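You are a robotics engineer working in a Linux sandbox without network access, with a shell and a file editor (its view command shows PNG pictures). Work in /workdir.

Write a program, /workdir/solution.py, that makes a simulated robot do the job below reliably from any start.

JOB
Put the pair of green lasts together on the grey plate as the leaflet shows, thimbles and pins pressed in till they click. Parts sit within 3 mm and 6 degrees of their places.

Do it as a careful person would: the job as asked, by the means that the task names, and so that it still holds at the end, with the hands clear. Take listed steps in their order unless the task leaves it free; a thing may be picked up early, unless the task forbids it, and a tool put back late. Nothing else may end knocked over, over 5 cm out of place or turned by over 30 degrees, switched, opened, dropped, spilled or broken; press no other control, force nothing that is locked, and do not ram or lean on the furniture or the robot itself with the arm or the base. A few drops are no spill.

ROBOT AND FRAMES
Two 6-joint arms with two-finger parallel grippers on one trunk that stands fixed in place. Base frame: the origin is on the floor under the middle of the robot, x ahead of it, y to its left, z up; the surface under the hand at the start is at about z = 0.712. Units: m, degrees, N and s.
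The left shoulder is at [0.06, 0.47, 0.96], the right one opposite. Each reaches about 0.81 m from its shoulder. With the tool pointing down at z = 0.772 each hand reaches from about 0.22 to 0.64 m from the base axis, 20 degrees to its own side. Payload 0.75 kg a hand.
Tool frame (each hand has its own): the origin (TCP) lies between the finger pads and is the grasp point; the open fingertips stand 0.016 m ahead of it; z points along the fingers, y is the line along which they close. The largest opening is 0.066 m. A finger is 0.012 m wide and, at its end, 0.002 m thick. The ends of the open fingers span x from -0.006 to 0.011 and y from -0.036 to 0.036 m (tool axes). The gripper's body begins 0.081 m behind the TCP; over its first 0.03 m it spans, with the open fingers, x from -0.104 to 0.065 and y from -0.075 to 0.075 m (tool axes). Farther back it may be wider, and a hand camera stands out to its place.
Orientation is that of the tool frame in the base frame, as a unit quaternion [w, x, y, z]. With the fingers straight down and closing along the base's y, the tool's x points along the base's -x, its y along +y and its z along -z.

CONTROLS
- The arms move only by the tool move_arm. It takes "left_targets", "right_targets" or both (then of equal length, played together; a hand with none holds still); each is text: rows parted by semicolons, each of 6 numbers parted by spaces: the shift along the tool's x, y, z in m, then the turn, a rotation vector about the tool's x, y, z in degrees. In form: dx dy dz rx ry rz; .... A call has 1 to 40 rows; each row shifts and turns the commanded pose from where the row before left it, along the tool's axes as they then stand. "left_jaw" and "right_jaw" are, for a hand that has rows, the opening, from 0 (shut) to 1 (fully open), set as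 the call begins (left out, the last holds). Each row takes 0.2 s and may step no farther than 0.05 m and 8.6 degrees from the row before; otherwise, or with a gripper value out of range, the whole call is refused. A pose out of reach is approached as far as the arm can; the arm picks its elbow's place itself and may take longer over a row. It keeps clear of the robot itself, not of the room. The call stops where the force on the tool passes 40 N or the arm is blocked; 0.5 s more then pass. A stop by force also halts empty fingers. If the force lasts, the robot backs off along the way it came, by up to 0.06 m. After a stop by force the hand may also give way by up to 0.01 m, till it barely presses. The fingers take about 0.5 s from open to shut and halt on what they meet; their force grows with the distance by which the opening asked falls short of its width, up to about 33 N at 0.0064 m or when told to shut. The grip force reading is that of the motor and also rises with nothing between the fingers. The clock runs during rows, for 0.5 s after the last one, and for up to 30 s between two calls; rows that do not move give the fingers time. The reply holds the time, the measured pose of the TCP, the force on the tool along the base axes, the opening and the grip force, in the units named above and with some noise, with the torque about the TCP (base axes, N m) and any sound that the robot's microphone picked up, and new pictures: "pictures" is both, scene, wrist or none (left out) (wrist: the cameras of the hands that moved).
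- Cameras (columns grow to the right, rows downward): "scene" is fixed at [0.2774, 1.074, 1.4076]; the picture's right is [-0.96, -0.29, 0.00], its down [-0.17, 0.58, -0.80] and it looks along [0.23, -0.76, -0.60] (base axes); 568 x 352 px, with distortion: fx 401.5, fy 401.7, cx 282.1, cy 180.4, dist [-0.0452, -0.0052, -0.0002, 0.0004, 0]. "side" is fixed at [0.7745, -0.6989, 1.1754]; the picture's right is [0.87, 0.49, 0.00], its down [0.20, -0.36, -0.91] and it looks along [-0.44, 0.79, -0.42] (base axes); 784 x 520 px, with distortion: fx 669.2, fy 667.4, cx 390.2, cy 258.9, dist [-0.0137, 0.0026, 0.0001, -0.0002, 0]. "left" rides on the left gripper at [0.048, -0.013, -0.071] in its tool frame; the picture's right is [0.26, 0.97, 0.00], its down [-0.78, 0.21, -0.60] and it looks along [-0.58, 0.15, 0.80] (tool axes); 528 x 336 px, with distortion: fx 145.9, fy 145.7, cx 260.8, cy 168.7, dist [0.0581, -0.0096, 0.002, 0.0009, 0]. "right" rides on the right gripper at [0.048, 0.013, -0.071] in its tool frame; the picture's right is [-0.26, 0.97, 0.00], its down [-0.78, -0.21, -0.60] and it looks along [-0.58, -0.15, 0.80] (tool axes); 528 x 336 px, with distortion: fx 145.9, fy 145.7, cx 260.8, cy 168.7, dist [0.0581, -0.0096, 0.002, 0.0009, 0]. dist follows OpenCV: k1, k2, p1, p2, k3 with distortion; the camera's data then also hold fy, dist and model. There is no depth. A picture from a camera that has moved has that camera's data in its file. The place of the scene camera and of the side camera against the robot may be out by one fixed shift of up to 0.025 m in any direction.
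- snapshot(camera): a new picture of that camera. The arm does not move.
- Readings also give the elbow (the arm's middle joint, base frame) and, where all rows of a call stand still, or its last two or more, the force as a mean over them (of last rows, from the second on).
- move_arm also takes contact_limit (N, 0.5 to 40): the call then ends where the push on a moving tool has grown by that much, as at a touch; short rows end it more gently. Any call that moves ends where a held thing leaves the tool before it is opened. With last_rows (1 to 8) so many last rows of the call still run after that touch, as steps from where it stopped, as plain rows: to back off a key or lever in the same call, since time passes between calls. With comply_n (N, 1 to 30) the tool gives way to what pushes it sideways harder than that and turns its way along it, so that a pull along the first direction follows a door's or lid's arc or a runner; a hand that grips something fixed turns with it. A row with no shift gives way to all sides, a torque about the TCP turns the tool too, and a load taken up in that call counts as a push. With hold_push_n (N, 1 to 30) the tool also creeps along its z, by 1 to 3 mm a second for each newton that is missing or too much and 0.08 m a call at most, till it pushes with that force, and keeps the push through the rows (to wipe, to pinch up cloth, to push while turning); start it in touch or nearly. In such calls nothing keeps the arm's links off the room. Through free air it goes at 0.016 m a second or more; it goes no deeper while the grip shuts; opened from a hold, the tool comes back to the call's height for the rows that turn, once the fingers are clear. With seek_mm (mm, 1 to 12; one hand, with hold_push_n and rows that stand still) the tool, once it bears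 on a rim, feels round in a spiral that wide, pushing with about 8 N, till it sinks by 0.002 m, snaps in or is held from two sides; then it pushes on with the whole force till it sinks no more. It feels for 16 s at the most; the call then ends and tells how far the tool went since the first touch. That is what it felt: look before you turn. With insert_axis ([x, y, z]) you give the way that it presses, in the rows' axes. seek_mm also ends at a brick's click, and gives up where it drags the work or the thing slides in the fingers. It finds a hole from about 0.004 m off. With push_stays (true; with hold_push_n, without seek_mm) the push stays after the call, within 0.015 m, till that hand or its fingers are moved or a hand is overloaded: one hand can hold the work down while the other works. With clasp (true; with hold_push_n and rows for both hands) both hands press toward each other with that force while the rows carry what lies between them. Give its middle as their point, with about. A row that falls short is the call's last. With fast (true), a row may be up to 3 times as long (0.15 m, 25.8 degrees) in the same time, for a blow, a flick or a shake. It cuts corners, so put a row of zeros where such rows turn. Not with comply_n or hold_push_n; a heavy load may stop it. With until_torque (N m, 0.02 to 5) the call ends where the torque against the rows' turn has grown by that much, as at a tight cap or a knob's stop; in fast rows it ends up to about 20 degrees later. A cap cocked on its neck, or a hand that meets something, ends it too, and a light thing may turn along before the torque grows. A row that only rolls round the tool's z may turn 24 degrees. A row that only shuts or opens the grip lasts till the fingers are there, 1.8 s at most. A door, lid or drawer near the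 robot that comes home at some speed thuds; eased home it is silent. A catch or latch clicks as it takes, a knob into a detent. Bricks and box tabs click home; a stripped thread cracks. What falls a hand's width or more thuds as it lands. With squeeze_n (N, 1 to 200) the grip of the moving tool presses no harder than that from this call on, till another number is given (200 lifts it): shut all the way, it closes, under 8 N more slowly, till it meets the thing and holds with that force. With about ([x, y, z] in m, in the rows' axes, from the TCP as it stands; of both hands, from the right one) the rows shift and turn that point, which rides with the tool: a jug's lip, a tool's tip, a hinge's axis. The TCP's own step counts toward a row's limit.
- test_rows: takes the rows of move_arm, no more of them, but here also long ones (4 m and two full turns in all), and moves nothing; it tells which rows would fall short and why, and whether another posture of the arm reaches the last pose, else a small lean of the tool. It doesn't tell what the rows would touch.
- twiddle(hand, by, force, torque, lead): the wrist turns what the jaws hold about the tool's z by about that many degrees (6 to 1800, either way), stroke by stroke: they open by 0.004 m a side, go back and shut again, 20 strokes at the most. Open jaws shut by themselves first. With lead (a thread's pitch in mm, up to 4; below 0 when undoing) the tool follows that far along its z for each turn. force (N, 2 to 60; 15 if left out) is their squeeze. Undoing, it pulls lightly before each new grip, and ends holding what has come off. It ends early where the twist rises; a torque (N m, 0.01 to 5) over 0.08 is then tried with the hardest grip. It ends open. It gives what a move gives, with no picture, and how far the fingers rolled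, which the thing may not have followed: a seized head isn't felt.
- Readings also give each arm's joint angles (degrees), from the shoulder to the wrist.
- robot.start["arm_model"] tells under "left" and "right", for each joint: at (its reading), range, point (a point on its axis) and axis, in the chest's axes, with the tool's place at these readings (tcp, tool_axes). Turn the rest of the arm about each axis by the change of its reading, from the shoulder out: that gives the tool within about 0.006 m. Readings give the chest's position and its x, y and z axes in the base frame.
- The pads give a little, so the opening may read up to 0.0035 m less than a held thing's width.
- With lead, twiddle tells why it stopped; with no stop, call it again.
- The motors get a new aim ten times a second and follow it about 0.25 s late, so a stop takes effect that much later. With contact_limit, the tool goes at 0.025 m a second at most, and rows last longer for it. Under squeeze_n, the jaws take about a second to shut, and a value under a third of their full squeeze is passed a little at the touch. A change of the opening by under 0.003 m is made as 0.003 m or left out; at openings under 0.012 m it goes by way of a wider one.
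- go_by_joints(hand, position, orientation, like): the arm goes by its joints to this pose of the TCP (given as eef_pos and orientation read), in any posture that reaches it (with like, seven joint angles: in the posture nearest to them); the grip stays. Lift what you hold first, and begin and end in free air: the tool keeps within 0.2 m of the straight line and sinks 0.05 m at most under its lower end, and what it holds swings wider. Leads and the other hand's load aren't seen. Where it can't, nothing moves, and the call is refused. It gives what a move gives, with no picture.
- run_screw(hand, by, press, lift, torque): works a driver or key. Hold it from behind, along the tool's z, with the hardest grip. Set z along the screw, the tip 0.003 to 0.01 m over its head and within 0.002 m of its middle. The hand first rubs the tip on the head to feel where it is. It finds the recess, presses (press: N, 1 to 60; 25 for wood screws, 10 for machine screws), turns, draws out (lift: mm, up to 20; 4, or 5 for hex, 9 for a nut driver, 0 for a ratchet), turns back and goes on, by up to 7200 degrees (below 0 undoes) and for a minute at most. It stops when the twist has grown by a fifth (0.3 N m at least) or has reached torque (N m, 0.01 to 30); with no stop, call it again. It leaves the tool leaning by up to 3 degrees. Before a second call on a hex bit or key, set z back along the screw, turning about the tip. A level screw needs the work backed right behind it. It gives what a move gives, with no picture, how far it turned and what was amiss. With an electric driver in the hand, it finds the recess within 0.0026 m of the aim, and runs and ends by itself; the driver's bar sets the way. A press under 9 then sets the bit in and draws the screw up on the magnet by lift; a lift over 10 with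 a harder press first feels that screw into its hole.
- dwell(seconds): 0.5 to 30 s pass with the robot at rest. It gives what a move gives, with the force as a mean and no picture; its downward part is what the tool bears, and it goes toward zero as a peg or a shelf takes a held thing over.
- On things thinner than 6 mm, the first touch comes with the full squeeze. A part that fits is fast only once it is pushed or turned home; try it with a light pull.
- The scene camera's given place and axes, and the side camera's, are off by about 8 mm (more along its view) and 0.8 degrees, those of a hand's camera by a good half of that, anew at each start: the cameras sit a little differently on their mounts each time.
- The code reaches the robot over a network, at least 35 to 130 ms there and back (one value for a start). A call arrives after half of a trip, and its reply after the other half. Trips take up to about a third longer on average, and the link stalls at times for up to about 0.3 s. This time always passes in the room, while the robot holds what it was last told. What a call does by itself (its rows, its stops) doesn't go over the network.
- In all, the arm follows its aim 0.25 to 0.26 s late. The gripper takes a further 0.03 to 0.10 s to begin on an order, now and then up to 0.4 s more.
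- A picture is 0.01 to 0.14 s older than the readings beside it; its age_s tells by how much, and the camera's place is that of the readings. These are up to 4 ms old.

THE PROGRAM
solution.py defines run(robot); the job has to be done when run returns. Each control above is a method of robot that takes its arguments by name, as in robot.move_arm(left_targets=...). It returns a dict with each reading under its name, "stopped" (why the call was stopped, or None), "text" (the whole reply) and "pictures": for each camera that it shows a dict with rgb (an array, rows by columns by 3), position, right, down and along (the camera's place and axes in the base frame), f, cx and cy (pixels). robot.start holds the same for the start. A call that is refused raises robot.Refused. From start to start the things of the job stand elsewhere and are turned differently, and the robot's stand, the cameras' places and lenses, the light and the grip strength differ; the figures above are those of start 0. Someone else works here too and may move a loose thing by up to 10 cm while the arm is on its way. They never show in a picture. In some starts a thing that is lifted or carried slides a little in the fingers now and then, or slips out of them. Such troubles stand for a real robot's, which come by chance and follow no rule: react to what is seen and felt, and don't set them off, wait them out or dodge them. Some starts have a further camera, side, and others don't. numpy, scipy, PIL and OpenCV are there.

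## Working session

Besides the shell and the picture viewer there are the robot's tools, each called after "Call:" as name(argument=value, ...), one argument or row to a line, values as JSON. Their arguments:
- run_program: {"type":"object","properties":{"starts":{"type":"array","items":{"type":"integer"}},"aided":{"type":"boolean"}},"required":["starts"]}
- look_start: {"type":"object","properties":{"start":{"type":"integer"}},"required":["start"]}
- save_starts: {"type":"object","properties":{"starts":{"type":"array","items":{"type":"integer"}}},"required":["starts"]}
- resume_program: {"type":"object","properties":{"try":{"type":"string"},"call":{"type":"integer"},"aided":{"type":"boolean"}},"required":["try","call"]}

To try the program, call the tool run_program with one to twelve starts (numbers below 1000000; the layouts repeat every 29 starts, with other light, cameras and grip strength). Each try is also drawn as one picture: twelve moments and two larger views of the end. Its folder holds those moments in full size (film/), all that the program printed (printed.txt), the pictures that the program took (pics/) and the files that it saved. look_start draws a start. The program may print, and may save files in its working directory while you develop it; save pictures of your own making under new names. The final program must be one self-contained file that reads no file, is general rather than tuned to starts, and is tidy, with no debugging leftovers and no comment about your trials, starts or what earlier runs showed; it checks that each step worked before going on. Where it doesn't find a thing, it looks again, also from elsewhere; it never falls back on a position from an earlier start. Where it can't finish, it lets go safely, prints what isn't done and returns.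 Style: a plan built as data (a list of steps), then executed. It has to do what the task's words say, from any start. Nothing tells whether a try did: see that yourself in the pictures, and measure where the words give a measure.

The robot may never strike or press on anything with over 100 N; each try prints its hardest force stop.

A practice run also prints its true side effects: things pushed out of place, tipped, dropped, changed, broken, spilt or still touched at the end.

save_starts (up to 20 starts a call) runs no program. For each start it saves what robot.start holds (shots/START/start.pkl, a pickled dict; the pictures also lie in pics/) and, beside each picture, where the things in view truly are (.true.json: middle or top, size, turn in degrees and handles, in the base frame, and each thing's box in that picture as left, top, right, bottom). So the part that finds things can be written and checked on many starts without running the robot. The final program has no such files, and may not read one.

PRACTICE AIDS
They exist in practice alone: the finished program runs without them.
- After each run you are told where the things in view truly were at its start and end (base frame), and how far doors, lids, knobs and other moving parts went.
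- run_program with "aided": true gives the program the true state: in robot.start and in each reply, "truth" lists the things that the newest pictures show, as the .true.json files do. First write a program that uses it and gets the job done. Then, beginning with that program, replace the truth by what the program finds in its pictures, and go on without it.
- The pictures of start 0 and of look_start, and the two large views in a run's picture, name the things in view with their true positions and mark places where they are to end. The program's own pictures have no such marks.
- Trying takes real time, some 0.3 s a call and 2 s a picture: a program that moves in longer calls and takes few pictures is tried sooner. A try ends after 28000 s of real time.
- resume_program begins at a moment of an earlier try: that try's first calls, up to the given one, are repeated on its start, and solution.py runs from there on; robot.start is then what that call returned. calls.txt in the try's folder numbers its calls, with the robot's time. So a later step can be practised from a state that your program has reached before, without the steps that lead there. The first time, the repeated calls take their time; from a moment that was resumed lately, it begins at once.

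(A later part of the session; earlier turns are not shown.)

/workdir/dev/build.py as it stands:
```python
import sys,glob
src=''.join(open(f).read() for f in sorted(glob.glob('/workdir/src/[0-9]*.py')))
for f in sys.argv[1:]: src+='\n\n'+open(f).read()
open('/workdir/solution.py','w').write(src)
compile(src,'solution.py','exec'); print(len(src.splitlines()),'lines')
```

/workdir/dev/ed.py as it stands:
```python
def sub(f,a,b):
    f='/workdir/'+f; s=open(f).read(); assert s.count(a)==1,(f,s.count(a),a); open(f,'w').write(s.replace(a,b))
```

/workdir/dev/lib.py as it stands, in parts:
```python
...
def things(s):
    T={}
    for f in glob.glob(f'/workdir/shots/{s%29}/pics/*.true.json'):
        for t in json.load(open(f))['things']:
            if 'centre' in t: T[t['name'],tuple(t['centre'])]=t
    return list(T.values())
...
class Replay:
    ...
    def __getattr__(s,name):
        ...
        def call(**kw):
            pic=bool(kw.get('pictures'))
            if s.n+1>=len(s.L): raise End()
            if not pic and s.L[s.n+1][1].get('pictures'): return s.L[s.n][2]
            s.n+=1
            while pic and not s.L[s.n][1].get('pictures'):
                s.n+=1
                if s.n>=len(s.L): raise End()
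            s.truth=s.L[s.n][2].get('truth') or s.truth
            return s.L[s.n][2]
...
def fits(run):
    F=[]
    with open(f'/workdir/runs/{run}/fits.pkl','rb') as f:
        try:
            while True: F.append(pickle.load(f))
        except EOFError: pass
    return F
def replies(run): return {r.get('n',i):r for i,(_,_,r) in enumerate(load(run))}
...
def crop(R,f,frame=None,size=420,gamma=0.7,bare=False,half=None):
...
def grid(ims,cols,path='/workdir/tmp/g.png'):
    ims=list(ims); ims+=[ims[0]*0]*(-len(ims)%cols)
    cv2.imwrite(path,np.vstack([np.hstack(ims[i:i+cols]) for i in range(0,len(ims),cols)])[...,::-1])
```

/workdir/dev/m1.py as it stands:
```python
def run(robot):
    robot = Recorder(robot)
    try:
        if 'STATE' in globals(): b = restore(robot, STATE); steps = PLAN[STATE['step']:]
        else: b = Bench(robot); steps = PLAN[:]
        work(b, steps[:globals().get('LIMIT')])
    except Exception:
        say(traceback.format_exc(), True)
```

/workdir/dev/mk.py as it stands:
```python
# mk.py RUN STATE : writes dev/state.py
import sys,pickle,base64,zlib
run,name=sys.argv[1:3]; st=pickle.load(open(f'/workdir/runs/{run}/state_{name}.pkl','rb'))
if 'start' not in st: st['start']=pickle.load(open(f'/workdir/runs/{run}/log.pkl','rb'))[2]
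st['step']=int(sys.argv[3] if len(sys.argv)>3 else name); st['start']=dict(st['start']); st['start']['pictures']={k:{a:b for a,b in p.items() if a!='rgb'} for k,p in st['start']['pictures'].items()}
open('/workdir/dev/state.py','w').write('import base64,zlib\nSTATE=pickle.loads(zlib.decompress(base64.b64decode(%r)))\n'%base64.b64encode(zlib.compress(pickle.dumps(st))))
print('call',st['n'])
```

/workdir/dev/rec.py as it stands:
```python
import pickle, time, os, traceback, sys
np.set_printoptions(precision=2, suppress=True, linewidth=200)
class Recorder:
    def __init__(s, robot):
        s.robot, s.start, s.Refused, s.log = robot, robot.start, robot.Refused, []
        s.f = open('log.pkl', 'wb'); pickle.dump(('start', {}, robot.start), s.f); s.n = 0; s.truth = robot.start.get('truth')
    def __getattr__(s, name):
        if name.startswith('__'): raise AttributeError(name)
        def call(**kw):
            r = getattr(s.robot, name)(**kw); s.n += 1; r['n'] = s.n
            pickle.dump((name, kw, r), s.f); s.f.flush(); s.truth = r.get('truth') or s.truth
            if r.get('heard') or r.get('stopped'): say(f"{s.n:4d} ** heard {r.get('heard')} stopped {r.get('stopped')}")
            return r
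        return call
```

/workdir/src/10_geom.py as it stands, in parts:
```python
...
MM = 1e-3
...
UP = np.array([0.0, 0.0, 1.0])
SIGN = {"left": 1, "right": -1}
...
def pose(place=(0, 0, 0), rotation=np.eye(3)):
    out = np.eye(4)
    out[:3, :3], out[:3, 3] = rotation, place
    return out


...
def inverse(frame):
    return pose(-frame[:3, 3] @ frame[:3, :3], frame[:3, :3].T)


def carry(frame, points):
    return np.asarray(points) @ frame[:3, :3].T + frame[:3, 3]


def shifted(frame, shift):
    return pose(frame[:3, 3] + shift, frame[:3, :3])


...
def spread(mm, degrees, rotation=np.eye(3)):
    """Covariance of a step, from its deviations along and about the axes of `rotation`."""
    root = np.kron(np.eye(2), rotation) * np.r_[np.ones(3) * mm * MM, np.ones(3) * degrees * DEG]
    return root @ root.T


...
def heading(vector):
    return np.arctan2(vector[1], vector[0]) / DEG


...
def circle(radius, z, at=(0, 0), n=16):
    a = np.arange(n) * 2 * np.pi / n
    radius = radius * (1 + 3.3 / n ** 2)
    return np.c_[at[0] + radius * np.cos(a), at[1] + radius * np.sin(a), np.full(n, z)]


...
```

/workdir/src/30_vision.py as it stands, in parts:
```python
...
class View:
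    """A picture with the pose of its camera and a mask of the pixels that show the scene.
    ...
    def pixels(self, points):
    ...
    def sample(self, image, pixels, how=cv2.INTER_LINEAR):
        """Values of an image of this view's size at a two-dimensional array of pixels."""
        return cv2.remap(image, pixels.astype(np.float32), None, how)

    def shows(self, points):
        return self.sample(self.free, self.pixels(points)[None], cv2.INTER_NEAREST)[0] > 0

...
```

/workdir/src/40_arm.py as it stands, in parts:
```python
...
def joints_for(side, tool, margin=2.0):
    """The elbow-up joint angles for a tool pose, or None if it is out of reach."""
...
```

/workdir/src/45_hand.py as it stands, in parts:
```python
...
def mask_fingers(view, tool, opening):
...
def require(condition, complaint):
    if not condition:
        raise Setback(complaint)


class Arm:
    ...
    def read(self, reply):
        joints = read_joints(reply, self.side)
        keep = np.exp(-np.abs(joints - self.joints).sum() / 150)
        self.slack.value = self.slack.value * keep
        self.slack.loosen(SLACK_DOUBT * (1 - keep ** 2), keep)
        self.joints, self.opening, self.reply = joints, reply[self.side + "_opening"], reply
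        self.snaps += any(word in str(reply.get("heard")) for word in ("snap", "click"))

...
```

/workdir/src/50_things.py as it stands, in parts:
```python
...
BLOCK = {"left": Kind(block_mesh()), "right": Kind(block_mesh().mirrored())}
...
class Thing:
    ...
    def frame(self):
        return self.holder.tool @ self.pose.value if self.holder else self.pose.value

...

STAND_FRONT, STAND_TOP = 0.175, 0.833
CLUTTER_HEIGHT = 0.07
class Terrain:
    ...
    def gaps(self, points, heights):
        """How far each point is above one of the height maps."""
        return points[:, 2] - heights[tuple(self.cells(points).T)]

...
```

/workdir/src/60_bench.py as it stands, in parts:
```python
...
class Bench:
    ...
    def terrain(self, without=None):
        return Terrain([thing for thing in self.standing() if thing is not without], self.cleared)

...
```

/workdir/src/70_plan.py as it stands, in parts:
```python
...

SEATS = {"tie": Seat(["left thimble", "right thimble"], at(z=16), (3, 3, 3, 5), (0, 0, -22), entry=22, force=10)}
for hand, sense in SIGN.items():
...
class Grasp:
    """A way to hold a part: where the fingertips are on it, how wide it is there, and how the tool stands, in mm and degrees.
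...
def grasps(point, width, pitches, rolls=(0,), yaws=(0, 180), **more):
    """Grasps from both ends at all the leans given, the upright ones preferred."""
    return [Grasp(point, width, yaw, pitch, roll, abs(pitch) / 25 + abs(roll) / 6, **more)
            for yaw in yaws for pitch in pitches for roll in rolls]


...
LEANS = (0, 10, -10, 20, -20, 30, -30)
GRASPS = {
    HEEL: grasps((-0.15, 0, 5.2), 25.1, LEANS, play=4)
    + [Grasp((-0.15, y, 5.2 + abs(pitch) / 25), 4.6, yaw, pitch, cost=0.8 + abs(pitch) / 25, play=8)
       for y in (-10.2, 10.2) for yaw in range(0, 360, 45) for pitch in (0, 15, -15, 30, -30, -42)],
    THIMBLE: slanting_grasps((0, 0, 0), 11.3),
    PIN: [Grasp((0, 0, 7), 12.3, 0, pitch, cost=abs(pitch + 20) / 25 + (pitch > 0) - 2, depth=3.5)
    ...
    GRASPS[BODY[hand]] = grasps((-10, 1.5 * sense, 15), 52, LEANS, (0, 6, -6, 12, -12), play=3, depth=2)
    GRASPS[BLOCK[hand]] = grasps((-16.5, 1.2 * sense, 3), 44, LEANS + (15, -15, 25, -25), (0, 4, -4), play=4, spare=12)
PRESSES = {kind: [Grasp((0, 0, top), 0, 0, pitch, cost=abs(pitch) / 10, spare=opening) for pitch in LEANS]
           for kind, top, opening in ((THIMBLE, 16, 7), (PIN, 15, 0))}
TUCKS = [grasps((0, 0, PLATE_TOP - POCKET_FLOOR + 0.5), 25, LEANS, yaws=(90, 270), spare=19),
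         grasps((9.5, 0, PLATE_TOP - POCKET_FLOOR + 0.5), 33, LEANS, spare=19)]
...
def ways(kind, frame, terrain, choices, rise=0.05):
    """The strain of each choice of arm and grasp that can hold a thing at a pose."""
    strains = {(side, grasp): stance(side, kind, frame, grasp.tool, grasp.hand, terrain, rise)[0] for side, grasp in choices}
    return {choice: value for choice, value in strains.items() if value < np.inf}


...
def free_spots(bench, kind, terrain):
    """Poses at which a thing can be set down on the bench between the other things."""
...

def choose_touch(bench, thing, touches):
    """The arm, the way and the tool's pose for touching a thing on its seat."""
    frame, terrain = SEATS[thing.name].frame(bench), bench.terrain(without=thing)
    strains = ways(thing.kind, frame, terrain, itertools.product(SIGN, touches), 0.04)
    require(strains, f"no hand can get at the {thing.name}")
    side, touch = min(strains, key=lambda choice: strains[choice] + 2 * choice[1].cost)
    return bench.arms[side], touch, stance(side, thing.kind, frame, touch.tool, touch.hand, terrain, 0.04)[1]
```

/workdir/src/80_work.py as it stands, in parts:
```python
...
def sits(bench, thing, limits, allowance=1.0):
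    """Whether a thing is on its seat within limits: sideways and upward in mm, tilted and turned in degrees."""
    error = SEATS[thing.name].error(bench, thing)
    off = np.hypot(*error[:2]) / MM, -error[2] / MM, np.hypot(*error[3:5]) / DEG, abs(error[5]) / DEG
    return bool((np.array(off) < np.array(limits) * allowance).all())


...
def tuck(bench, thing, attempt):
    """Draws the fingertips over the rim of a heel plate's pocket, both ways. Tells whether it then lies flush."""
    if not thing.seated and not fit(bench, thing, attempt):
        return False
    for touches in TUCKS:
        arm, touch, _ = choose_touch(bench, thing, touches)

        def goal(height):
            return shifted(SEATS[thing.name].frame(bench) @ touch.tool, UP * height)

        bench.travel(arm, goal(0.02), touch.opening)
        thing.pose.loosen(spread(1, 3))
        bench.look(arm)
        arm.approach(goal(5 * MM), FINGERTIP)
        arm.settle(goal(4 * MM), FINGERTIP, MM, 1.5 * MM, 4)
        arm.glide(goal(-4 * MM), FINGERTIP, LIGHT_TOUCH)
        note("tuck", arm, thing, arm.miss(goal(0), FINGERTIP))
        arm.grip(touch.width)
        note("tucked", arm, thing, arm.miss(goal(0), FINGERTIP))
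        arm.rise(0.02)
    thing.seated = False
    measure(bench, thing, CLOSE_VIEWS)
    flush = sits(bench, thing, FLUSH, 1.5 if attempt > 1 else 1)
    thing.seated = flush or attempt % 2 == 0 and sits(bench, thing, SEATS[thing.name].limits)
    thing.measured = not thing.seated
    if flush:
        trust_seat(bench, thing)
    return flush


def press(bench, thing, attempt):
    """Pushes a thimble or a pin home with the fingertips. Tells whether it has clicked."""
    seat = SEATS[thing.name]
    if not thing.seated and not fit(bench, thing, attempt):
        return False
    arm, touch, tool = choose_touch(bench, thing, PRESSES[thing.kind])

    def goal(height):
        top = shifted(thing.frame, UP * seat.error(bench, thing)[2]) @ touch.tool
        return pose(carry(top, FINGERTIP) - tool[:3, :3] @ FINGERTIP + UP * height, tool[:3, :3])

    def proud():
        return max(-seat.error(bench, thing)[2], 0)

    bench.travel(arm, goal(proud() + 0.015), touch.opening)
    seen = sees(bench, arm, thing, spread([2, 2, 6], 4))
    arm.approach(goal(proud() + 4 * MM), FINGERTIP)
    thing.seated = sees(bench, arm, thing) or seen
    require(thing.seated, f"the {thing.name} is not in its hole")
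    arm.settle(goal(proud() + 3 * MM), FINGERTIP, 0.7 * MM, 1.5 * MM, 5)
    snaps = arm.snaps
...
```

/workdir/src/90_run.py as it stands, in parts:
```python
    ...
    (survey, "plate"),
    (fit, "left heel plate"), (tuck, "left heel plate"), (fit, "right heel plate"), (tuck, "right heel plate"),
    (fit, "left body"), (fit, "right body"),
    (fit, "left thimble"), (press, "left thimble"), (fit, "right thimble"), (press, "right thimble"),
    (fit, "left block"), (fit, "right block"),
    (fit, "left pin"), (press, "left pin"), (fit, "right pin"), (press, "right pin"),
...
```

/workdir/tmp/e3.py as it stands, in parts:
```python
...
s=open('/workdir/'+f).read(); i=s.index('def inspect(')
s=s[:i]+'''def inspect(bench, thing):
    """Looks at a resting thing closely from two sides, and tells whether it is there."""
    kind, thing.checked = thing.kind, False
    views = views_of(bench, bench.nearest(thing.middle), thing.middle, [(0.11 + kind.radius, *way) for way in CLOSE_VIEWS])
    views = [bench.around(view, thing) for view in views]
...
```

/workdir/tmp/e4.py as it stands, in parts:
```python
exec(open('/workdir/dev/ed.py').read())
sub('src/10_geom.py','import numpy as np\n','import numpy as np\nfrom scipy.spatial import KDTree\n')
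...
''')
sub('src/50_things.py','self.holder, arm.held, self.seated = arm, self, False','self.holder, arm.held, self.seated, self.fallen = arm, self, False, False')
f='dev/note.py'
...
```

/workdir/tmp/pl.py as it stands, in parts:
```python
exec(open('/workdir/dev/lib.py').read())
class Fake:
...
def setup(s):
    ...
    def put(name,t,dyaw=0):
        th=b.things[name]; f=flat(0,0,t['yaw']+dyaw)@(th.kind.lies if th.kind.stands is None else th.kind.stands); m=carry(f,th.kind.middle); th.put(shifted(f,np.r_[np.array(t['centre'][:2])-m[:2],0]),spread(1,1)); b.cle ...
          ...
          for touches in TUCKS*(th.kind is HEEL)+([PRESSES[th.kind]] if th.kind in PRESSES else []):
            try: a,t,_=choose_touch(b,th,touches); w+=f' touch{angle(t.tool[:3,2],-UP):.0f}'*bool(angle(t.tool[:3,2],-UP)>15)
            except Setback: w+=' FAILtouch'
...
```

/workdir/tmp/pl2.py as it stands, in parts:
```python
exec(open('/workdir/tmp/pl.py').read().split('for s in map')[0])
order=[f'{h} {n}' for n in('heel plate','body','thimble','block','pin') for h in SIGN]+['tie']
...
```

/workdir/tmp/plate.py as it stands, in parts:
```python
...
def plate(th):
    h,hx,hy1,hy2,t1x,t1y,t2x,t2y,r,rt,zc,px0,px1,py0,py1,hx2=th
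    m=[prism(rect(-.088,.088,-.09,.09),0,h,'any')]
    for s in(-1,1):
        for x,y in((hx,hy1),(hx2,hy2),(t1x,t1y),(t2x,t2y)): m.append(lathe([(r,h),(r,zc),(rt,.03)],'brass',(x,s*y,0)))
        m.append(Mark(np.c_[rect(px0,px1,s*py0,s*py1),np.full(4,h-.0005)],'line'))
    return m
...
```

```bash
cd /workdir && cat > tmp/why.py <<'E'
__name__='x'
exec(open('/workdir/tmp/pl.py').read())
def why(side,tool,hand,ter,rise=0.05):
    j=joints_for(side,tool,4)
    if j is None: return 'reach'
    if joints_for(side,shifted(tool,UP*rise),0) is None: return 'rise'
    p,tips=carry(tool,hand),hand[:,2]>-0.005; g=ter.gaps(p[~tips],ter.close); k=g.argmin()
    return f'tips {ter.gaps(p[tips],ter.near).min()/MM:.1f} body {g.min()/MM:.1f} at {(hand[~tips][k]/MM).round()} {(p[~tips][k]/MM).round()} q {j.round()}'
b=setup(19); print(b.plate.frame[:2,3],heading(b.plate.frame[:,0]))
th=b.things['right block']; 
for n in('left body','right body'): b.things[n].put(SEATS[n].frame(b),spread(1,1))
ter=b.terrain(without=th)
for yaw in(0,180):
  for p in(0,20,30,40,-20,-30,-40):
    g=Grasp((-16.5,-1.2,3+abs(p)/40),44,yaw,p,spare=12); print(yaw,p,why('right',th.frame@g.tool,g.hand,ter))
b=setup(19); th=b.things['left heel plate']; ter=b.terrain(without=th)
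for T in TUCKS:
  for g in T[::2]: print([why(s,SEATS[th.name].frame(b)@g.tool,g.hand,ter)[:60] for s in SIGN])
b=setup(26); print(b.plate.frame[:2,3],heading(b.plate.frame[:,0]))
for n in('left heel plate','right heel plate','left body','right body','left thimble','right thimble'): b.things[n].put(SEATS[n].frame(b),spread(1,1))
th=b.things['left block']; ter=b.terrain(without=th); ch=list(itertools.product(SIGN,GRASPS[th.kind]))
for F in (th.frame,SEATS[th.name].frame(b)):
    W=ways(th.kind,F,ter,ch); print([(s[0],GRASPS[th.kind].index(g),round(float(v),1)) for (s,g),v in W.items()])
print(len(list(free_spots(b,th.kind,ter))))
E
python3 tmp/why.py
```

```text
[0.3  0.07] 0.0
0 0 tips -118.0 body -91.6 at [ 14.  31. -10.] [ 170. -141.  741.] q [ 66.  28. 125.  -0.  28.  49.]
0 20 tips -115.9 body -89.2 at [ 14.  41. -10.] [ 177. -128.  744.] q [ 58.  35. 112.  17.  49.  28.]
0 30 tips -114.8 body -11.7 at [-29. -78. -57.] [ 275. -223.  763.] q [ 55.  41. 105.  21.  61.  23.]
0 40 tips -113.9 body -23.5 at [-29. -78. -57.] [ 281. -221.  751.] q [52. 47. 98. 23. 72. 21.]
0 -20 reach
0 -30 tips -119.7 body -99.4 at [ 14.  31. -10.] [ 159. -145.  734.] q [ 84.  29. 136. -86.  27. 149.]
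0 -40 tips -120.1 body -103.3 at [ 14.  31. -10.] [ 157. -145.  730.] q [ 90.  33. 138. -95.  38. 165.]
180 0 tips -118.0 body -91.6 at [-10. -31. -10.] [ 167. -142.  741.] q [  67.   27.  126.    0.   27. -130.]
180 20 reach
180 30 tips -119.7 body -101.5 at [-10.  31. -10.] [ 174. -204.  731.] q [ 85.  29. 137. -87.  28. -29.]
180 40 tips -120.1 body -105.9 at [-10.  31. -10.] [ 171. -205.  727.] q [ 91.  34. 138. -95.  38. -13.]
180 -20 tips -115.8 body -87.7 at [-10. -31. -10.] [ 176. -139.  745.] q [  59.   34.  114.   18.   49. -152.]
180 -30 tips -114.8 body -87.2 at [-10. -41. -10.] [ 178. -128.  746.] q [  55.   39.  107.   21.   60. -156.]
180 -40 tips -113.9 body -18.9 at [ 30.  78. -57.] [ 276. -222.  756.] q [  53.   45.   99.   23.   71. -159.]
['tips 3.2 body -23.8 at [ 31.  76. -68.] [178.  86. 809.] q [', 'reach']
['tips 2.3 body -29.7 at [ 31.  76. -68.] [178.  72. 803.] q [', 'tips 2.3 body -29.7 at [ 31.  76. -68.] [178.  72. 803.] q [']
['tips -2.8 body -38.1 at [ 31.  76. -68.] [178.  59. 795.] q ', 'tips -2.8 body -38.1 at [ 31.  76. -68.] [178.  59. 795.] q ']
['tips -10.1 body -48.6 at [ 31.  76. -68.] [178.  48. 784.] q', 'tips -10.1 body -48.6 at [ 31.  76. -68.] [178.  48. 784.] q']
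['tips -1.1 body -31.2 at [-31. -76. -68.] [178.  64. 802.] q ', 'tips -1.1 body -31.2 at [-31. -76. -68.] [178.  64. 802.] q ']
['tips -8.7 body -40.9 at [-31. -76. -68.] [178.  51. 792.] q ', 'tips -8.7 body -40.9 at [-31. -76. -68.] [178.  51. 792.] q ']
['tips -11.1 body -52.7 at [-31. -76. -68.] [178.  41. 780.] q', 'tips -11.1 body -52.7 at [-31. -76. -68.] [178.  41. 780.] q']
['tips 3.2 body 29.6 at [-10.  29. -10.] [277. 142. 751.] q [-', 'reach']
['tips 2.3 body 27.4 at [ 14.  29. -10.] [248. 142. 749.] q [-', 'reach']
['tips 1.5 body -48.2 at [ 66. -25. -70.] [175.  88. 785.] q [', 'reach']
['tips 0.8 body -64.3 at [ 66. -25. -70.] [166.  88. 769.] q [', 'reach']
['tips 2.3 body -18.5 at [-111.  -22.  -95.] [130. 135. 815.] ', 'reach']
['tips 1.5 body -42.9 at [-111.  -22.  -95.] [117. 135. 790.] ', 'reach']
['tips 0.7 body -69.3 at [-111.  -22.  -95.] [108. 135. 764.] ', 'reach']
[ 0.5  -0.08] 0.0
[('l', 0, 0.3), ('l', 1, 0.2), ('l', 2, 0.3), ('l', 3, 0.4), ('l', 6, 0.2), ('l', 12, 0.2), ('l', 18, 0.2), ('l', 21, 0.6), ('l', 24, 0.2), ('l', 30, 0.2), ('l', 33, 0.4), ('l', 34, 0.4), ('l', 35, 0.4), ('l', 36, 0.3), ('l', 39, 0.5), ('l', 42, 0.2), ('l', 48, 0.2), ('l', 54, 0.3), ('l', 57, 0.6), ('l', 60, 0.2)]
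[('l', 50, 1.8), ('r', 6, 1.3), ('r', 8, 0.6), ('r', 12, 0.6), ('r', 13, 0.6), ('r', 14, 0.4), ('r', 18, 0.8), ('r', 19, 0.7), ('r', 20, 0.6), ('r', 24, 0.6), ('r', 25, 1.2), ('r', 26, 0.4), ('r', 30, 0.7), ('r', 31, 0.6), ('r', 32, 0.5), ('r', 36, 1.0), ('r', 37, 0.5), ('r', 38, 1.8), ('r', 42, 0.8), ('r', 43, 0.6), ('r', 44, 0.7), ('r', 48, 1.1), ('r', 49, 0.9), ('r', 50, 0.9), ('r', 54, 0.7), ('r', 55, 0.5), ('r', 56, 1.0), ('r', 60, 0.9), ('r', 61, 0.7), ('r', 62, 0.8)]
654
```

```bash
cd /workdir && ls runs | tr '\n' ' '; cat > tmp/st.py <<'E'
exec(open('/workdir/dev/lib.py').read())
run=sys.argv[1]; R=replies(run); F={f['n']:f for f in fits(run)}
# views whose camera is near the stand and that see its edge
C=[]
for n,f in F.items():
    v=View(R[n]['pictures'][f['side']],f['camera'],f['balance']); mask_fingers(v,f['tool'],f['opening'])
    P=np.c_[np.full(40,0.175),np.linspace(-0.3,0.3,40),np.full(40,0.833)]; z=carry(inverse(v.camera),P)[:,2]
    C.append(((v.shows(P)&(z>0.05)).sum(),n,f['camera'][:3,3]))
C=[c for c in C if c[0]>14]; print(len(C))
pick=[min(C,key=lambda c:c[2][0]),max(C,key=lambda c:c[2][0]-c[2][2]),max(C,key=lambda c:c[2][2]),min(C,key=lambda c:c[2][2])]
ims=[]
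for _,n,p in pick:
    f=F[n]; v=View(R[n]['pictures'][f['side']],f['camera'],f['balance']); print(n,p)
    im=cv2.resize((255*(np.clip(v.rgb,0,255)/255)**0.5).astype(np.uint8),None,fx=1.5,fy=1.5,interpolation=cv2.INTER_CUBIC)
    for x,z,c in((0.175,0.833,(255,0,255)),(0.175,0.78,(0,255,255)),(0.175,0.712,(255,255,0))):
        P=np.c_[np.full(60,x),np.linspace(-0.4,0.4,60),np.full(60,z)]; P=P[carry(inverse(v.camera),P)[:,2]>0.04]
        for u in v.pixels(P): cv2.circle(im,tuple(((u+.5)*1.5).astype(int).tolist()),1,c,-1)
    ims.append(im)
grid(ims,2)
E
python3 tmp/st.py 017_start69
```

```text
003_start1 004_start0 005_start0 006_start11 007_start11 008_start11 009_start0 009_start11 010_start0 011_start0 011_start19 012_start19 013_start29 013_start31 013_start32 013_start34 013_start36 013_start42 013_start44 013_start47 013_start51 013_start54 013_start55 013_start57 014_start3 015_start3 016_start3 017_start58 017_start60 017_start62 017_start63 017_start64 017_start66 017_start67 017_start68 017_start69 017_start70 017_start72 017_start73 018_start60 7
108 [ 0.26 -0.33  0.84]
13 [0.39 0.13 0.89]
32 [0.34 0.04 1.04]
108 [ 0.26 -0.33  0.84]
```

View /workdir/tmp/g.png

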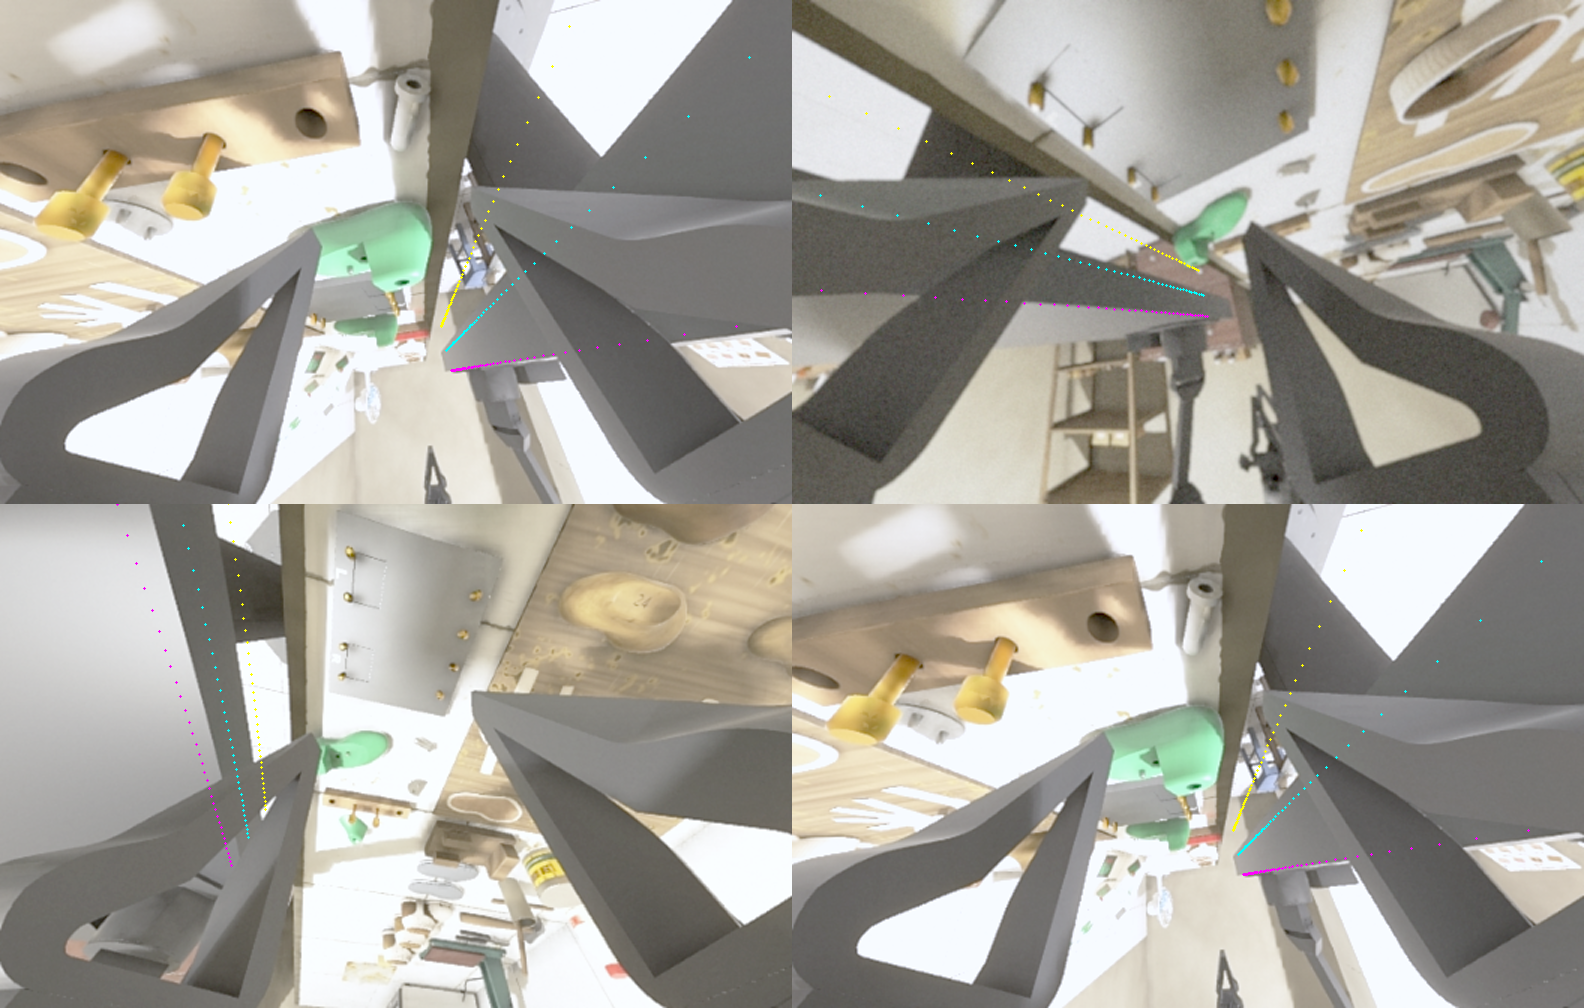

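```bash
cd /workdir && cat > tmp/st2.py <<'E'
exec(open('/workdir/dev/lib.py').read())
ims=[]
for run in sys.argv[1:]:
    R=replies(run); F={f['n']:f for f in fits(run)}
    xs=np.arange(0.13,0.24,0.001); zs=np.arange(0.87,0.72,-0.001); S=np.zeros((len(zs),len(xs))); N=S*0; c=0
    for n,f in F.items():
        v=View(R[n]['pictures'][f['side']],f['camera'],f['balance']); mask_fingers(v,f['tool'],f['opening'])
        ys=np.linspace(-0.3,0.3,31); P=np.c_[np.full(31,0.19),ys,np.full(31,0.82)]; ok=v.shows(P)&(carry(inverse(v.camera),P)[:,2]>0.05)
        if ok.sum()<5: continue
        g=np.log(v.rgb.mean(2)+15); c+=1
        G=np.stack(np.broadcast_arrays(xs[None,:,None],ys[ok][None,None],zs[:,None,None]),-1); px=v.pixels(G).reshape(len(zs),-1,2)
        I=v.sample(g,px).reshape(len(zs),len(xs),-1); M=v.sample(v.free,px,cv2.INTER_NEAREST).reshape(I.shape).astype(float)
        gz,gx=np.gradient(I,axis=(0,1)); m=M.sum(2)
        e=np.hypot((gx*M).sum(2),(gz*M).sum(2))/np.maximum(m,3); S+=np.minimum(e/0.04,1); N+=m>3
    S/=np.maximum(N,3); i,j=np.unravel_index(S[:60].argmax(),S[:60].shape); k,l=np.unravel_index(S[60:135].argmax(),S[60:135].shape)
    print(run,c,'top',xs[j].round(3),zs[i].round(3),S[i,j].round(2),'bottom',xs[l].round(3),zs[k+60].round(3))
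    ims.append(cv2.resize(np.dstack([(np.clip(S/S.max(),0,1)*255).astype(np.uint8)]*3),None,fx=2.5,fy=2.5))
grid(ims,4)
E
python3 tmp/st2.py 017_start69 012_start19 017_start72 017_start58
```

```text
017_start69 18 top 0.183 0.836 0.96 bottom 0.18 0.771Traceback (most recent call last):
  File "/workdir/tmp/st2.py", line 4, in <module>
    R=replies(run); F={f['n']:f for f in fits(run)}
                                         ~~~~^^^^^
  File "<string>", line 78, in fits
FileNotFoundError: [Errno 2] No such file or directory: '/workdir/runs/012_start19/fits.pkl'
```

View /workdir/tmp/g.png

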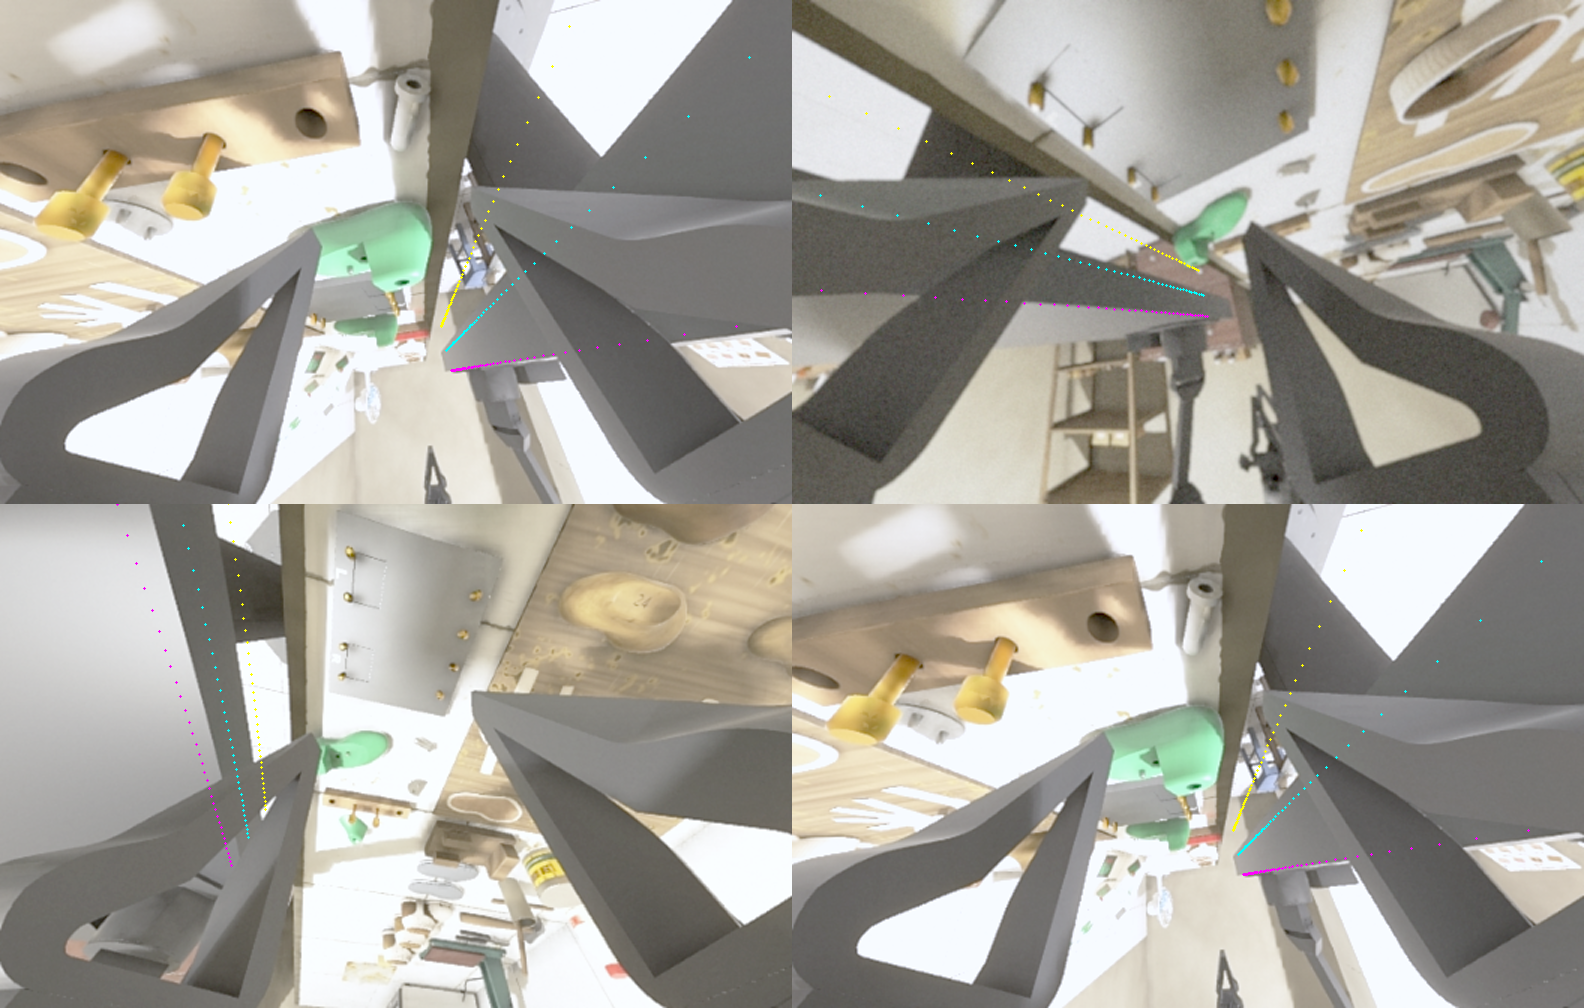

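```bash
cd /workdir && python3 tmp/st2.py 017_start{58,60,62,63,64,66,67,68,70,72,73} 2>&1 | tail -12; python3 - <<'E'
exec(open('/workdir/dev/lib.py').read())
for s in range(29):
    T=things(s); p=[t for t in T if t['name']=='pairing plate'][0]; m=min([t for t in T if any(k in t['name'] for k in('last body','instep','heel plate','thimble','brass pin','pair tie'))],key=lambda t:t['centre'][0])
    if m['centre'][0]<0.3: print(s,p['centre'][:2],m['name'],m['centre'][:2],m['yaw'])
E
```

```text
017_start58 4 top 0.18 0.838 1.0 bottom 0.178 0.771
017_start60 12 top 0.134 0.854 1.34 bottom 0.15 0.751
017_start62 22 top 0.173 0.835 1.21 bottom 0.172 0.771
017_start63 32 top 0.208 0.848 1.03 bottom 0.174 0.768
017_start64 18 top 0.178 0.834 1.24 bottom 0.175 0.769
017_start66 18 top 0.144 0.859 1.42 bottom 0.156 0.757
017_start67 9 top 0.13 0.839 0.98 bottom 0.187 0.777
017_start68 26 top 0.181 0.838 1.6 bottom 0.177 0.775
017_start70 12 top 0.148 0.844 2.86 bottom 0.15 0.762
017_start72 36 top 0.138 0.868 1.43 bottom 0.174 0.767
017_start73 27 top 0.167 0.87 1.07 bottom 0.154 0.767Traceback (most recent call last):
  File "<stdin>", line 3, in <module>
IndexError: list index out of range
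```

```bash
cd /workdir && cat > tmp/e5.py <<'E'
exec(open('/workdir/dev/ed.py').read())
sub('src/50_things.py','0.175, 0.833','0.18, 0.836')
f='src/70_plan.py'
sub(f,'''    GRASPS[BLOCK[hand]] = grasps((-16.5, 1.2 * sense, 3), 44, LEANS + (15, -15, 25, -25), (0, 4, -4), play=4, spare=12)
''','''    GRASPS[BLOCK[hand]] = [grasp for pitch in range(-40, 41, 5) for roll in (0, 4, -4) for grasp in grasps(
        (-16.5, 1.2 * sense, max(3, 1.2 + abs(pitch) / 12 + abs(roll) / 2)), 44, [pitch], [roll], play=4, spare=12)]
''')
sub(f,'''def choose_touch(bench, thing, touches):
    """The arm, the way and the tool's pose for touching a thing on its seat."""
    frame, terrain = SEATS[thing.name].frame(bench), bench.terrain(without=thing)
    strains = ways(thing.kind, frame, terrain, itertools.product(SIGN, touches), 0.04)
    require(strains, f"no hand can get at the {thing.name}")
''','''def choose_touch(bench, thing, frame, touches):
    """The arm, the way and the tool's pose for touching a thing at a pose."""
    terrain = bench.terrain(without=thing)
    strains = ways(thing.kind, frame, terrain, itertools.product(SIGN, touches), 0.04)
    require(strains, f"no hand can get at the {thing.name}")
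''')
f='src/80_work.py'
sub(f,'''    for touches in TUCKS:
        arm, touch, _ = choose_touch(bench, thing, touches)

        def goal(height):
            return shifted(SEATS[thing.name].frame(bench) @ touch.tool, UP * height)

''','''    seat = SEATS[thing.name]

    def goal(height):
        return shifted(seat.frame(bench) @ touch.tool, UP * height)

    for touches in TUCKS:
        try:
            arm, touch, _ = choose_touch(bench, thing, seat.frame(bench), touches)
        except Setback:
            continue
''')
sub(f,"attempt % 2 == 0 and sits(bench, thing, SEATS[thing.name].limits)","attempt % 2 == 0 and sits(bench, thing, seat.limits)")
sub(f,"choose_touch(bench, thing, PRESSES[thing.kind])","choose_touch(bench, thing, seat.frame(bench), PRESSES[thing.kind])")
sub('tmp/pl.py',"choose_touch(b,th,touches)","choose_touch(b,th,th.frame,touches)")
E
python3 tmp/e5.py; time ( (echo 26 19 12 15 22 2; seq 29 57) | OMP_NUM_THREADS=1 timeout 550 xargs -P2 -n4 python3 tmp/pl.py 2>&1 | sort -n | sed 's/|.*//' | grep -v "s  $" | cut -c1-230)
```

```text
2 9s rpl R4.0 rbo R4.4 rbl R3.5>L1.3 
12 9s rbl R3.8>L1.1 
15 11s rth R4.2>R0.6 rbl R3.3>L0.8 
19 12s lpl L0.7 FAILtouch rpl R4.4>R0.7 FAILtouch lth R4.5>R0.7 rbl FAIL(at [ 0.21 -0.16] yaw 17 starts 0 ends 128) 
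22 11s lth R4.2>R0.6 
26 8s lpl L5.1 lbo L4.6 tti L4.2 
30 no data list index out of range
31 10s rpl R3.8>L1.2 rbo R4.4 rbl R3.5>L1.3 
41 9s rbl R3.8>L1.1 
44 9s lth R3.6 rbl R3.3>L0.8 
46 no data list index out of range
47 10s rth R4.1>R0.4 
48 11s lpl L0.7 FAILtouch rpl R4.4>R0.7 FAILtouch lth R4.5>R0.6 rbl FAIL(at [ 0.21 -0.16] yaw 17 starts 0 ends 128) 
53 11s lth L4.3>L0.5 
54 10s rth R4.1>R0.3 
55 9s lpl L5.1 lbo L4.6 lth R4.2>R0.3 tti L4.2 
56 10s rth R4.1>R0.3 
real	2m39.394s
user	4m47.675s
sys	0m3.771s
```

```bash
cd /workdir && grep saved runs/017_start63/notes.txt | tail -3; python3 dev/mk.py 017_start63 10 13 && python3 dev/build.py dev/rec.py dev/note.py dev/state.py dev/m1.py
```

```text
saved 8 471
saved 9 514
saved 10 566
call 566
2009 lines
```

Call:
resume_program(
  try="017_start63",
  call=566,
  aided=true,
)

```text
start 63: the program ran to its end; ended at 1475 s after 222 calls; force stops 0; side effects: none; picture: runs/019_start63/film.png
truly, at the start (base frame, m): heel plate middle [0.291, 0.067, 0.718], turned 39.0 degrees; left last body middle [0.421, 0.077, 0.744], turned 4.0 degrees; left instep block middle [0.443, 0.159, 0.727], turned 4.0 degrees; heel plate middle [0.461, -0.327, 0.718], turned -94.0 degrees; right last body middle [0.404, -0.231, 0.744], turned 0.0 degrees; right instep block middle [0.288, -0.303, 0.727], turned -91.0 degrees; pair tie middle [0.377, 0.226, 0.734], turned 6.0 degrees; steel thimble middle [0.395, -0.524, 0.719], turned -152.0 degrees; brass pin middle [0.389, -0.41, 0.745], turned -85.0 degrees; steel thimble middle [0.383, -0.313, 0.719], turned 172.0 degrees; brass pin middle [0.433, -0.406, 0.745], turned -85.0 degrees; tie rest middle [0.377, 0.226, 0.723], turned 6.0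 degrees; pairing plate middle [0.404, -0.08, 0.727], turned -90.0 degrees; heel strap middle [0.306, 0.304, 0.765], turned to 0.0 degrees (shut 0.0, open 150.0); pin rack middle [0.411, -0.408, 0.723], turned -85.0 degrees; right shoe last middle [0.357, 0.303, 0.748], turned -2.0 degrees
truly, at the end (base frame, m): heel plate middle [0.353, -0.037, 0.728], turned -1.0 degrees; left last body middle [0.403, -0.039, 0.755], turned -1.0 degrees; left instep block middle [0.413, -0.038, 0.771], turned -1.0 degrees; heel plate middle [0.353, -0.123, 0.728], turned 1.0 degrees; right last body middle [0.404, -0.123, 0.756], turned 0.0 degrees; right instep block middle [0.413, -0.123, 0.771], turned 1.0 degrees; pair tie middle [0.364, -0.081, 0.788], turned 91.0 degrees; steel thimble middle [0.363, -0.124, 0.774], turned -76.0 degrees; brass pin middle [0.394, -0.124, 0.772], turned 172.0 degrees; brass pin middle [0.394, -0.038, 0.772], turned -177.0 degrees; heel strap middle [0.306, 0.385, 0.765], turned to 0.0 degrees (shut 0.0, open 150.0); heel strap middle [0.306, 0.304, 0.765], turned to 0.0 degrees (shut 0.0, open 150.0); heel strap middle [0.299, 0.491, 0.765], turned to 0.0 degrees (shut 0.0, open 150.0); left shoe last middle [0.357, 0.384, 0.748], turned 0.0 degrees; right shoe last middle [0.357, 0.303, 0.748], turned -2.0 degrees; left lasted sandal middle [0.357, 0.386, 0.747], turned 0.0 degrees
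truly, parts that move: heel strap turns from 0 (shut) to 150 (open) degrees: 0 at the start, 0 to 0 on the way, 0 at the end; heel strap turns from 0 (shut) to 150 (open) degrees: 0 at the start, 0 to 0 on the way, 0 at the end; heel strap turns from 0 (shut) to 150 (open) degrees: 0 at the start, 0 to 0 on the way, 0 at the end; heel strap turns from 0 (shut) to 150 (open) degrees: 0 at the start, 0 to 0 on the way, 0 at the end; heel strap turns from 0 (shut) to 150 (open) degrees: 0 at the start, 0 to 0 on the way, 0 at the end
```

```bash
cd /workdir && cut -c1-175 runs/019_start63/notes.txt; python3 - <<'E'
exec(open('/workdir/dev/lib.py').read())
F=[f for f in fits('019_start63') if f['held'] and f['other'] and 'pin' in f['name']]
R=replies('019_start63'); G={}
for f in F: G[f['n']]=f
L=list(G.values()); print(len(L)); L=[L[i] for i in np.linspace(0,len(L)-1,min(12,len(L))).astype(int)]
grid([crop(R,f,size=300) for f in L],6)
E
```

```text
     inspect left pin mark 0.70 at [ 437. -407.  760.]
 570 == left pin cost -1.6 seat r op 65.9 F [-2 -1  2]  T [ 433 -406  745] y-85 t0 est [ 436.8 -407.2  745.2] y3 t1
 584 at grasp       r op 26.0 F [2 0 1] d 0.4 0.9 0.3 | -1.5 -0.1 0.7  T [ 433 -406  745] y-85 t0 est [ 436.1 -406.6  745.2] y2 t1
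 594 lifted         r op 11.6 F [-1  0 -4] d -0.9 0.0 0.2 | -0.3 1.0 0.1  T [ 436 -407  788] y-85 t3 est [ 437.6 -407.5  787. ] y2 t2
 602 hover [True, True] r op 11.6 F [-1  0  2] d 0.6 1.4 -1.7 | 0.1 -0.7 0.3  T [395 -40 823] y-177 t1 est [397.9 -39.8 823.6] y-90 t2
 611 down           r op 11.6 F [-3 -4  3] d 0.5 -0.2 0.4 | 0.1 -0.1 -0.2  T [395 -39 800] y-177 t1 est [397.8 -38.7 800.5] y-90 t1
 615 measured [np.True_, np.True_] r op 20.6 F [ 0 -1 -3] d 0.1 -0.5 -26.6 | -0.4 -0.5 0.0  T [395 -38 800] y-177 t1 est [397.9 -38.5 800.4] y-90 t1
saved 14 615
 626 press          r op 0.0 F [-8 -9  0] d -0.1 0.3 -29.5 | -0.0 -0.1 0.0  T [395 -38 800] y-177 t1 est [397.9 -38.2 800.5] y-90 t1
 647 ** heard snap stopped None
 648 pressed 1      r op 0.0 F [-4 -4 13] d -0.8 -0.8 2.1 | -0.1 0.3 -0.2  T [394 -38 772] y-177 t1 est [397.9 -38.2 800.5] y-90 t1
saved 15 649
     inspect right pin mark 0.73 at [ 393. -410.  760.]
 653 == right pin cost -1.4 seat r op 65.7 F [ 0 -1  3]  T [ 390 -410  745] y-85 t0 est [ 392.8 -410.8  745.1] y-1 t1
 664 at grasp       r op 26.7 F [1 0 2] d -0.6 0.3 0.8 | -0.7 0.7 0.2  T [ 390 -410  745] y-85 t0 est [ 392.4 -410.5  745. ] y-3 t1
 674 lifted         r op 11.5 F [-1  0 -4] d -1.4 0.1 -0.6 | -0.3 0.1 0.1  T [ 392 -411  790] y-85 t1 est [ 393.6 -411.6  789.2] y-3 t1
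 685 hover [True, True] r op 11.5 F [1 1 3] d 0.4 0.8 -0.7 | -0.0 0.5 0.1  T [ 394 -124  822] y172 t1 est [ 396.7 -123.9  822.9] y-105 t1
 697 down           r op 11.6 F [2 1 5] d 0.3 -0.5 1.5 | 0.2 0.0 0.0  T [ 395 -123  799] y172 t1 est [ 397.  -123.2  799.7] y-105 t1
 701 measured [np.True_, np.True_] r op 20.6 F [-1 -2 -4] d 0.4 -0.5 -26.1 | 0.3 0.3 -0.0  T [ 395 -123  799] y172 t1 est [ 397.1 -123.9  800.3] y-105 t1
saved 16 701
 714 press          r op 0.0 F [-5 -6  0] d -0.5 0.2 -29.0 | 0.3 -0.1 -0.0  T [ 395 -123  799] y172 t1 est [ 397.2 -123.8  800.3] y-105 t1
 729 ** heard snap stopped None
 730 pressed 1      r op 0.0 F [-7 -7  5] d -1.3 -0.5 -0.3 | -0.1 0.3 0.2  T [ 395 -122  773] y171 t3 est [ 397.2 -123.8  800.3] y-105 t1
saved 17 731
     inspect tie mark 0.78 at [379. 226. 737.]
 737 == tie cost 1.4 seat l op 65.7 F [-6  4  0]  T [377 226 734] y6 t0 est [378.8 226.3 733.4] y-173 t3
 745 at grasp       l op 29.7 F [-5  3  2] d 0.7 -0.2 0.5 | -0.2 -0.6 0.1  T [377 226 734] y6 t0 est [378.2 227.3 733.4] y-173 t3
 758 lifted         l op 15.1 F [-1  0 -5] d -1.0 -0.1 -1.0 | 0.6 -0.7 -0.1  T [378 228 775] y6 t1 est [378.9 228.8 774.7] y-174 t3
 767 hover [True]   l op 15.1 F [-1  2  1] d -0.1 -0.0 0.0 | -0.1 -0.1 0.1  T [363 -81 814] y90 t1 est [365.5 -81.2 814.1] y-89 t0
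 778 down           l op 15.0 F [-4  5 12] d -0.6 1.3 0.0 | 0.4 -0.1 -0.3  T [363 -81 788] y91 t0 est [366.  -82.4 788.1] y-89 t0
 785 measured [np.True_, np.True_, np.True_] l op 65.9 F [  5 -10  -2] d 0.2 0.5 -0.5 | 0.3 -1.8 0.2  T [364 -81 788] y91 t0 est [365.1 -81.7 788.6] y-89 t2
saved 18 785
8
```

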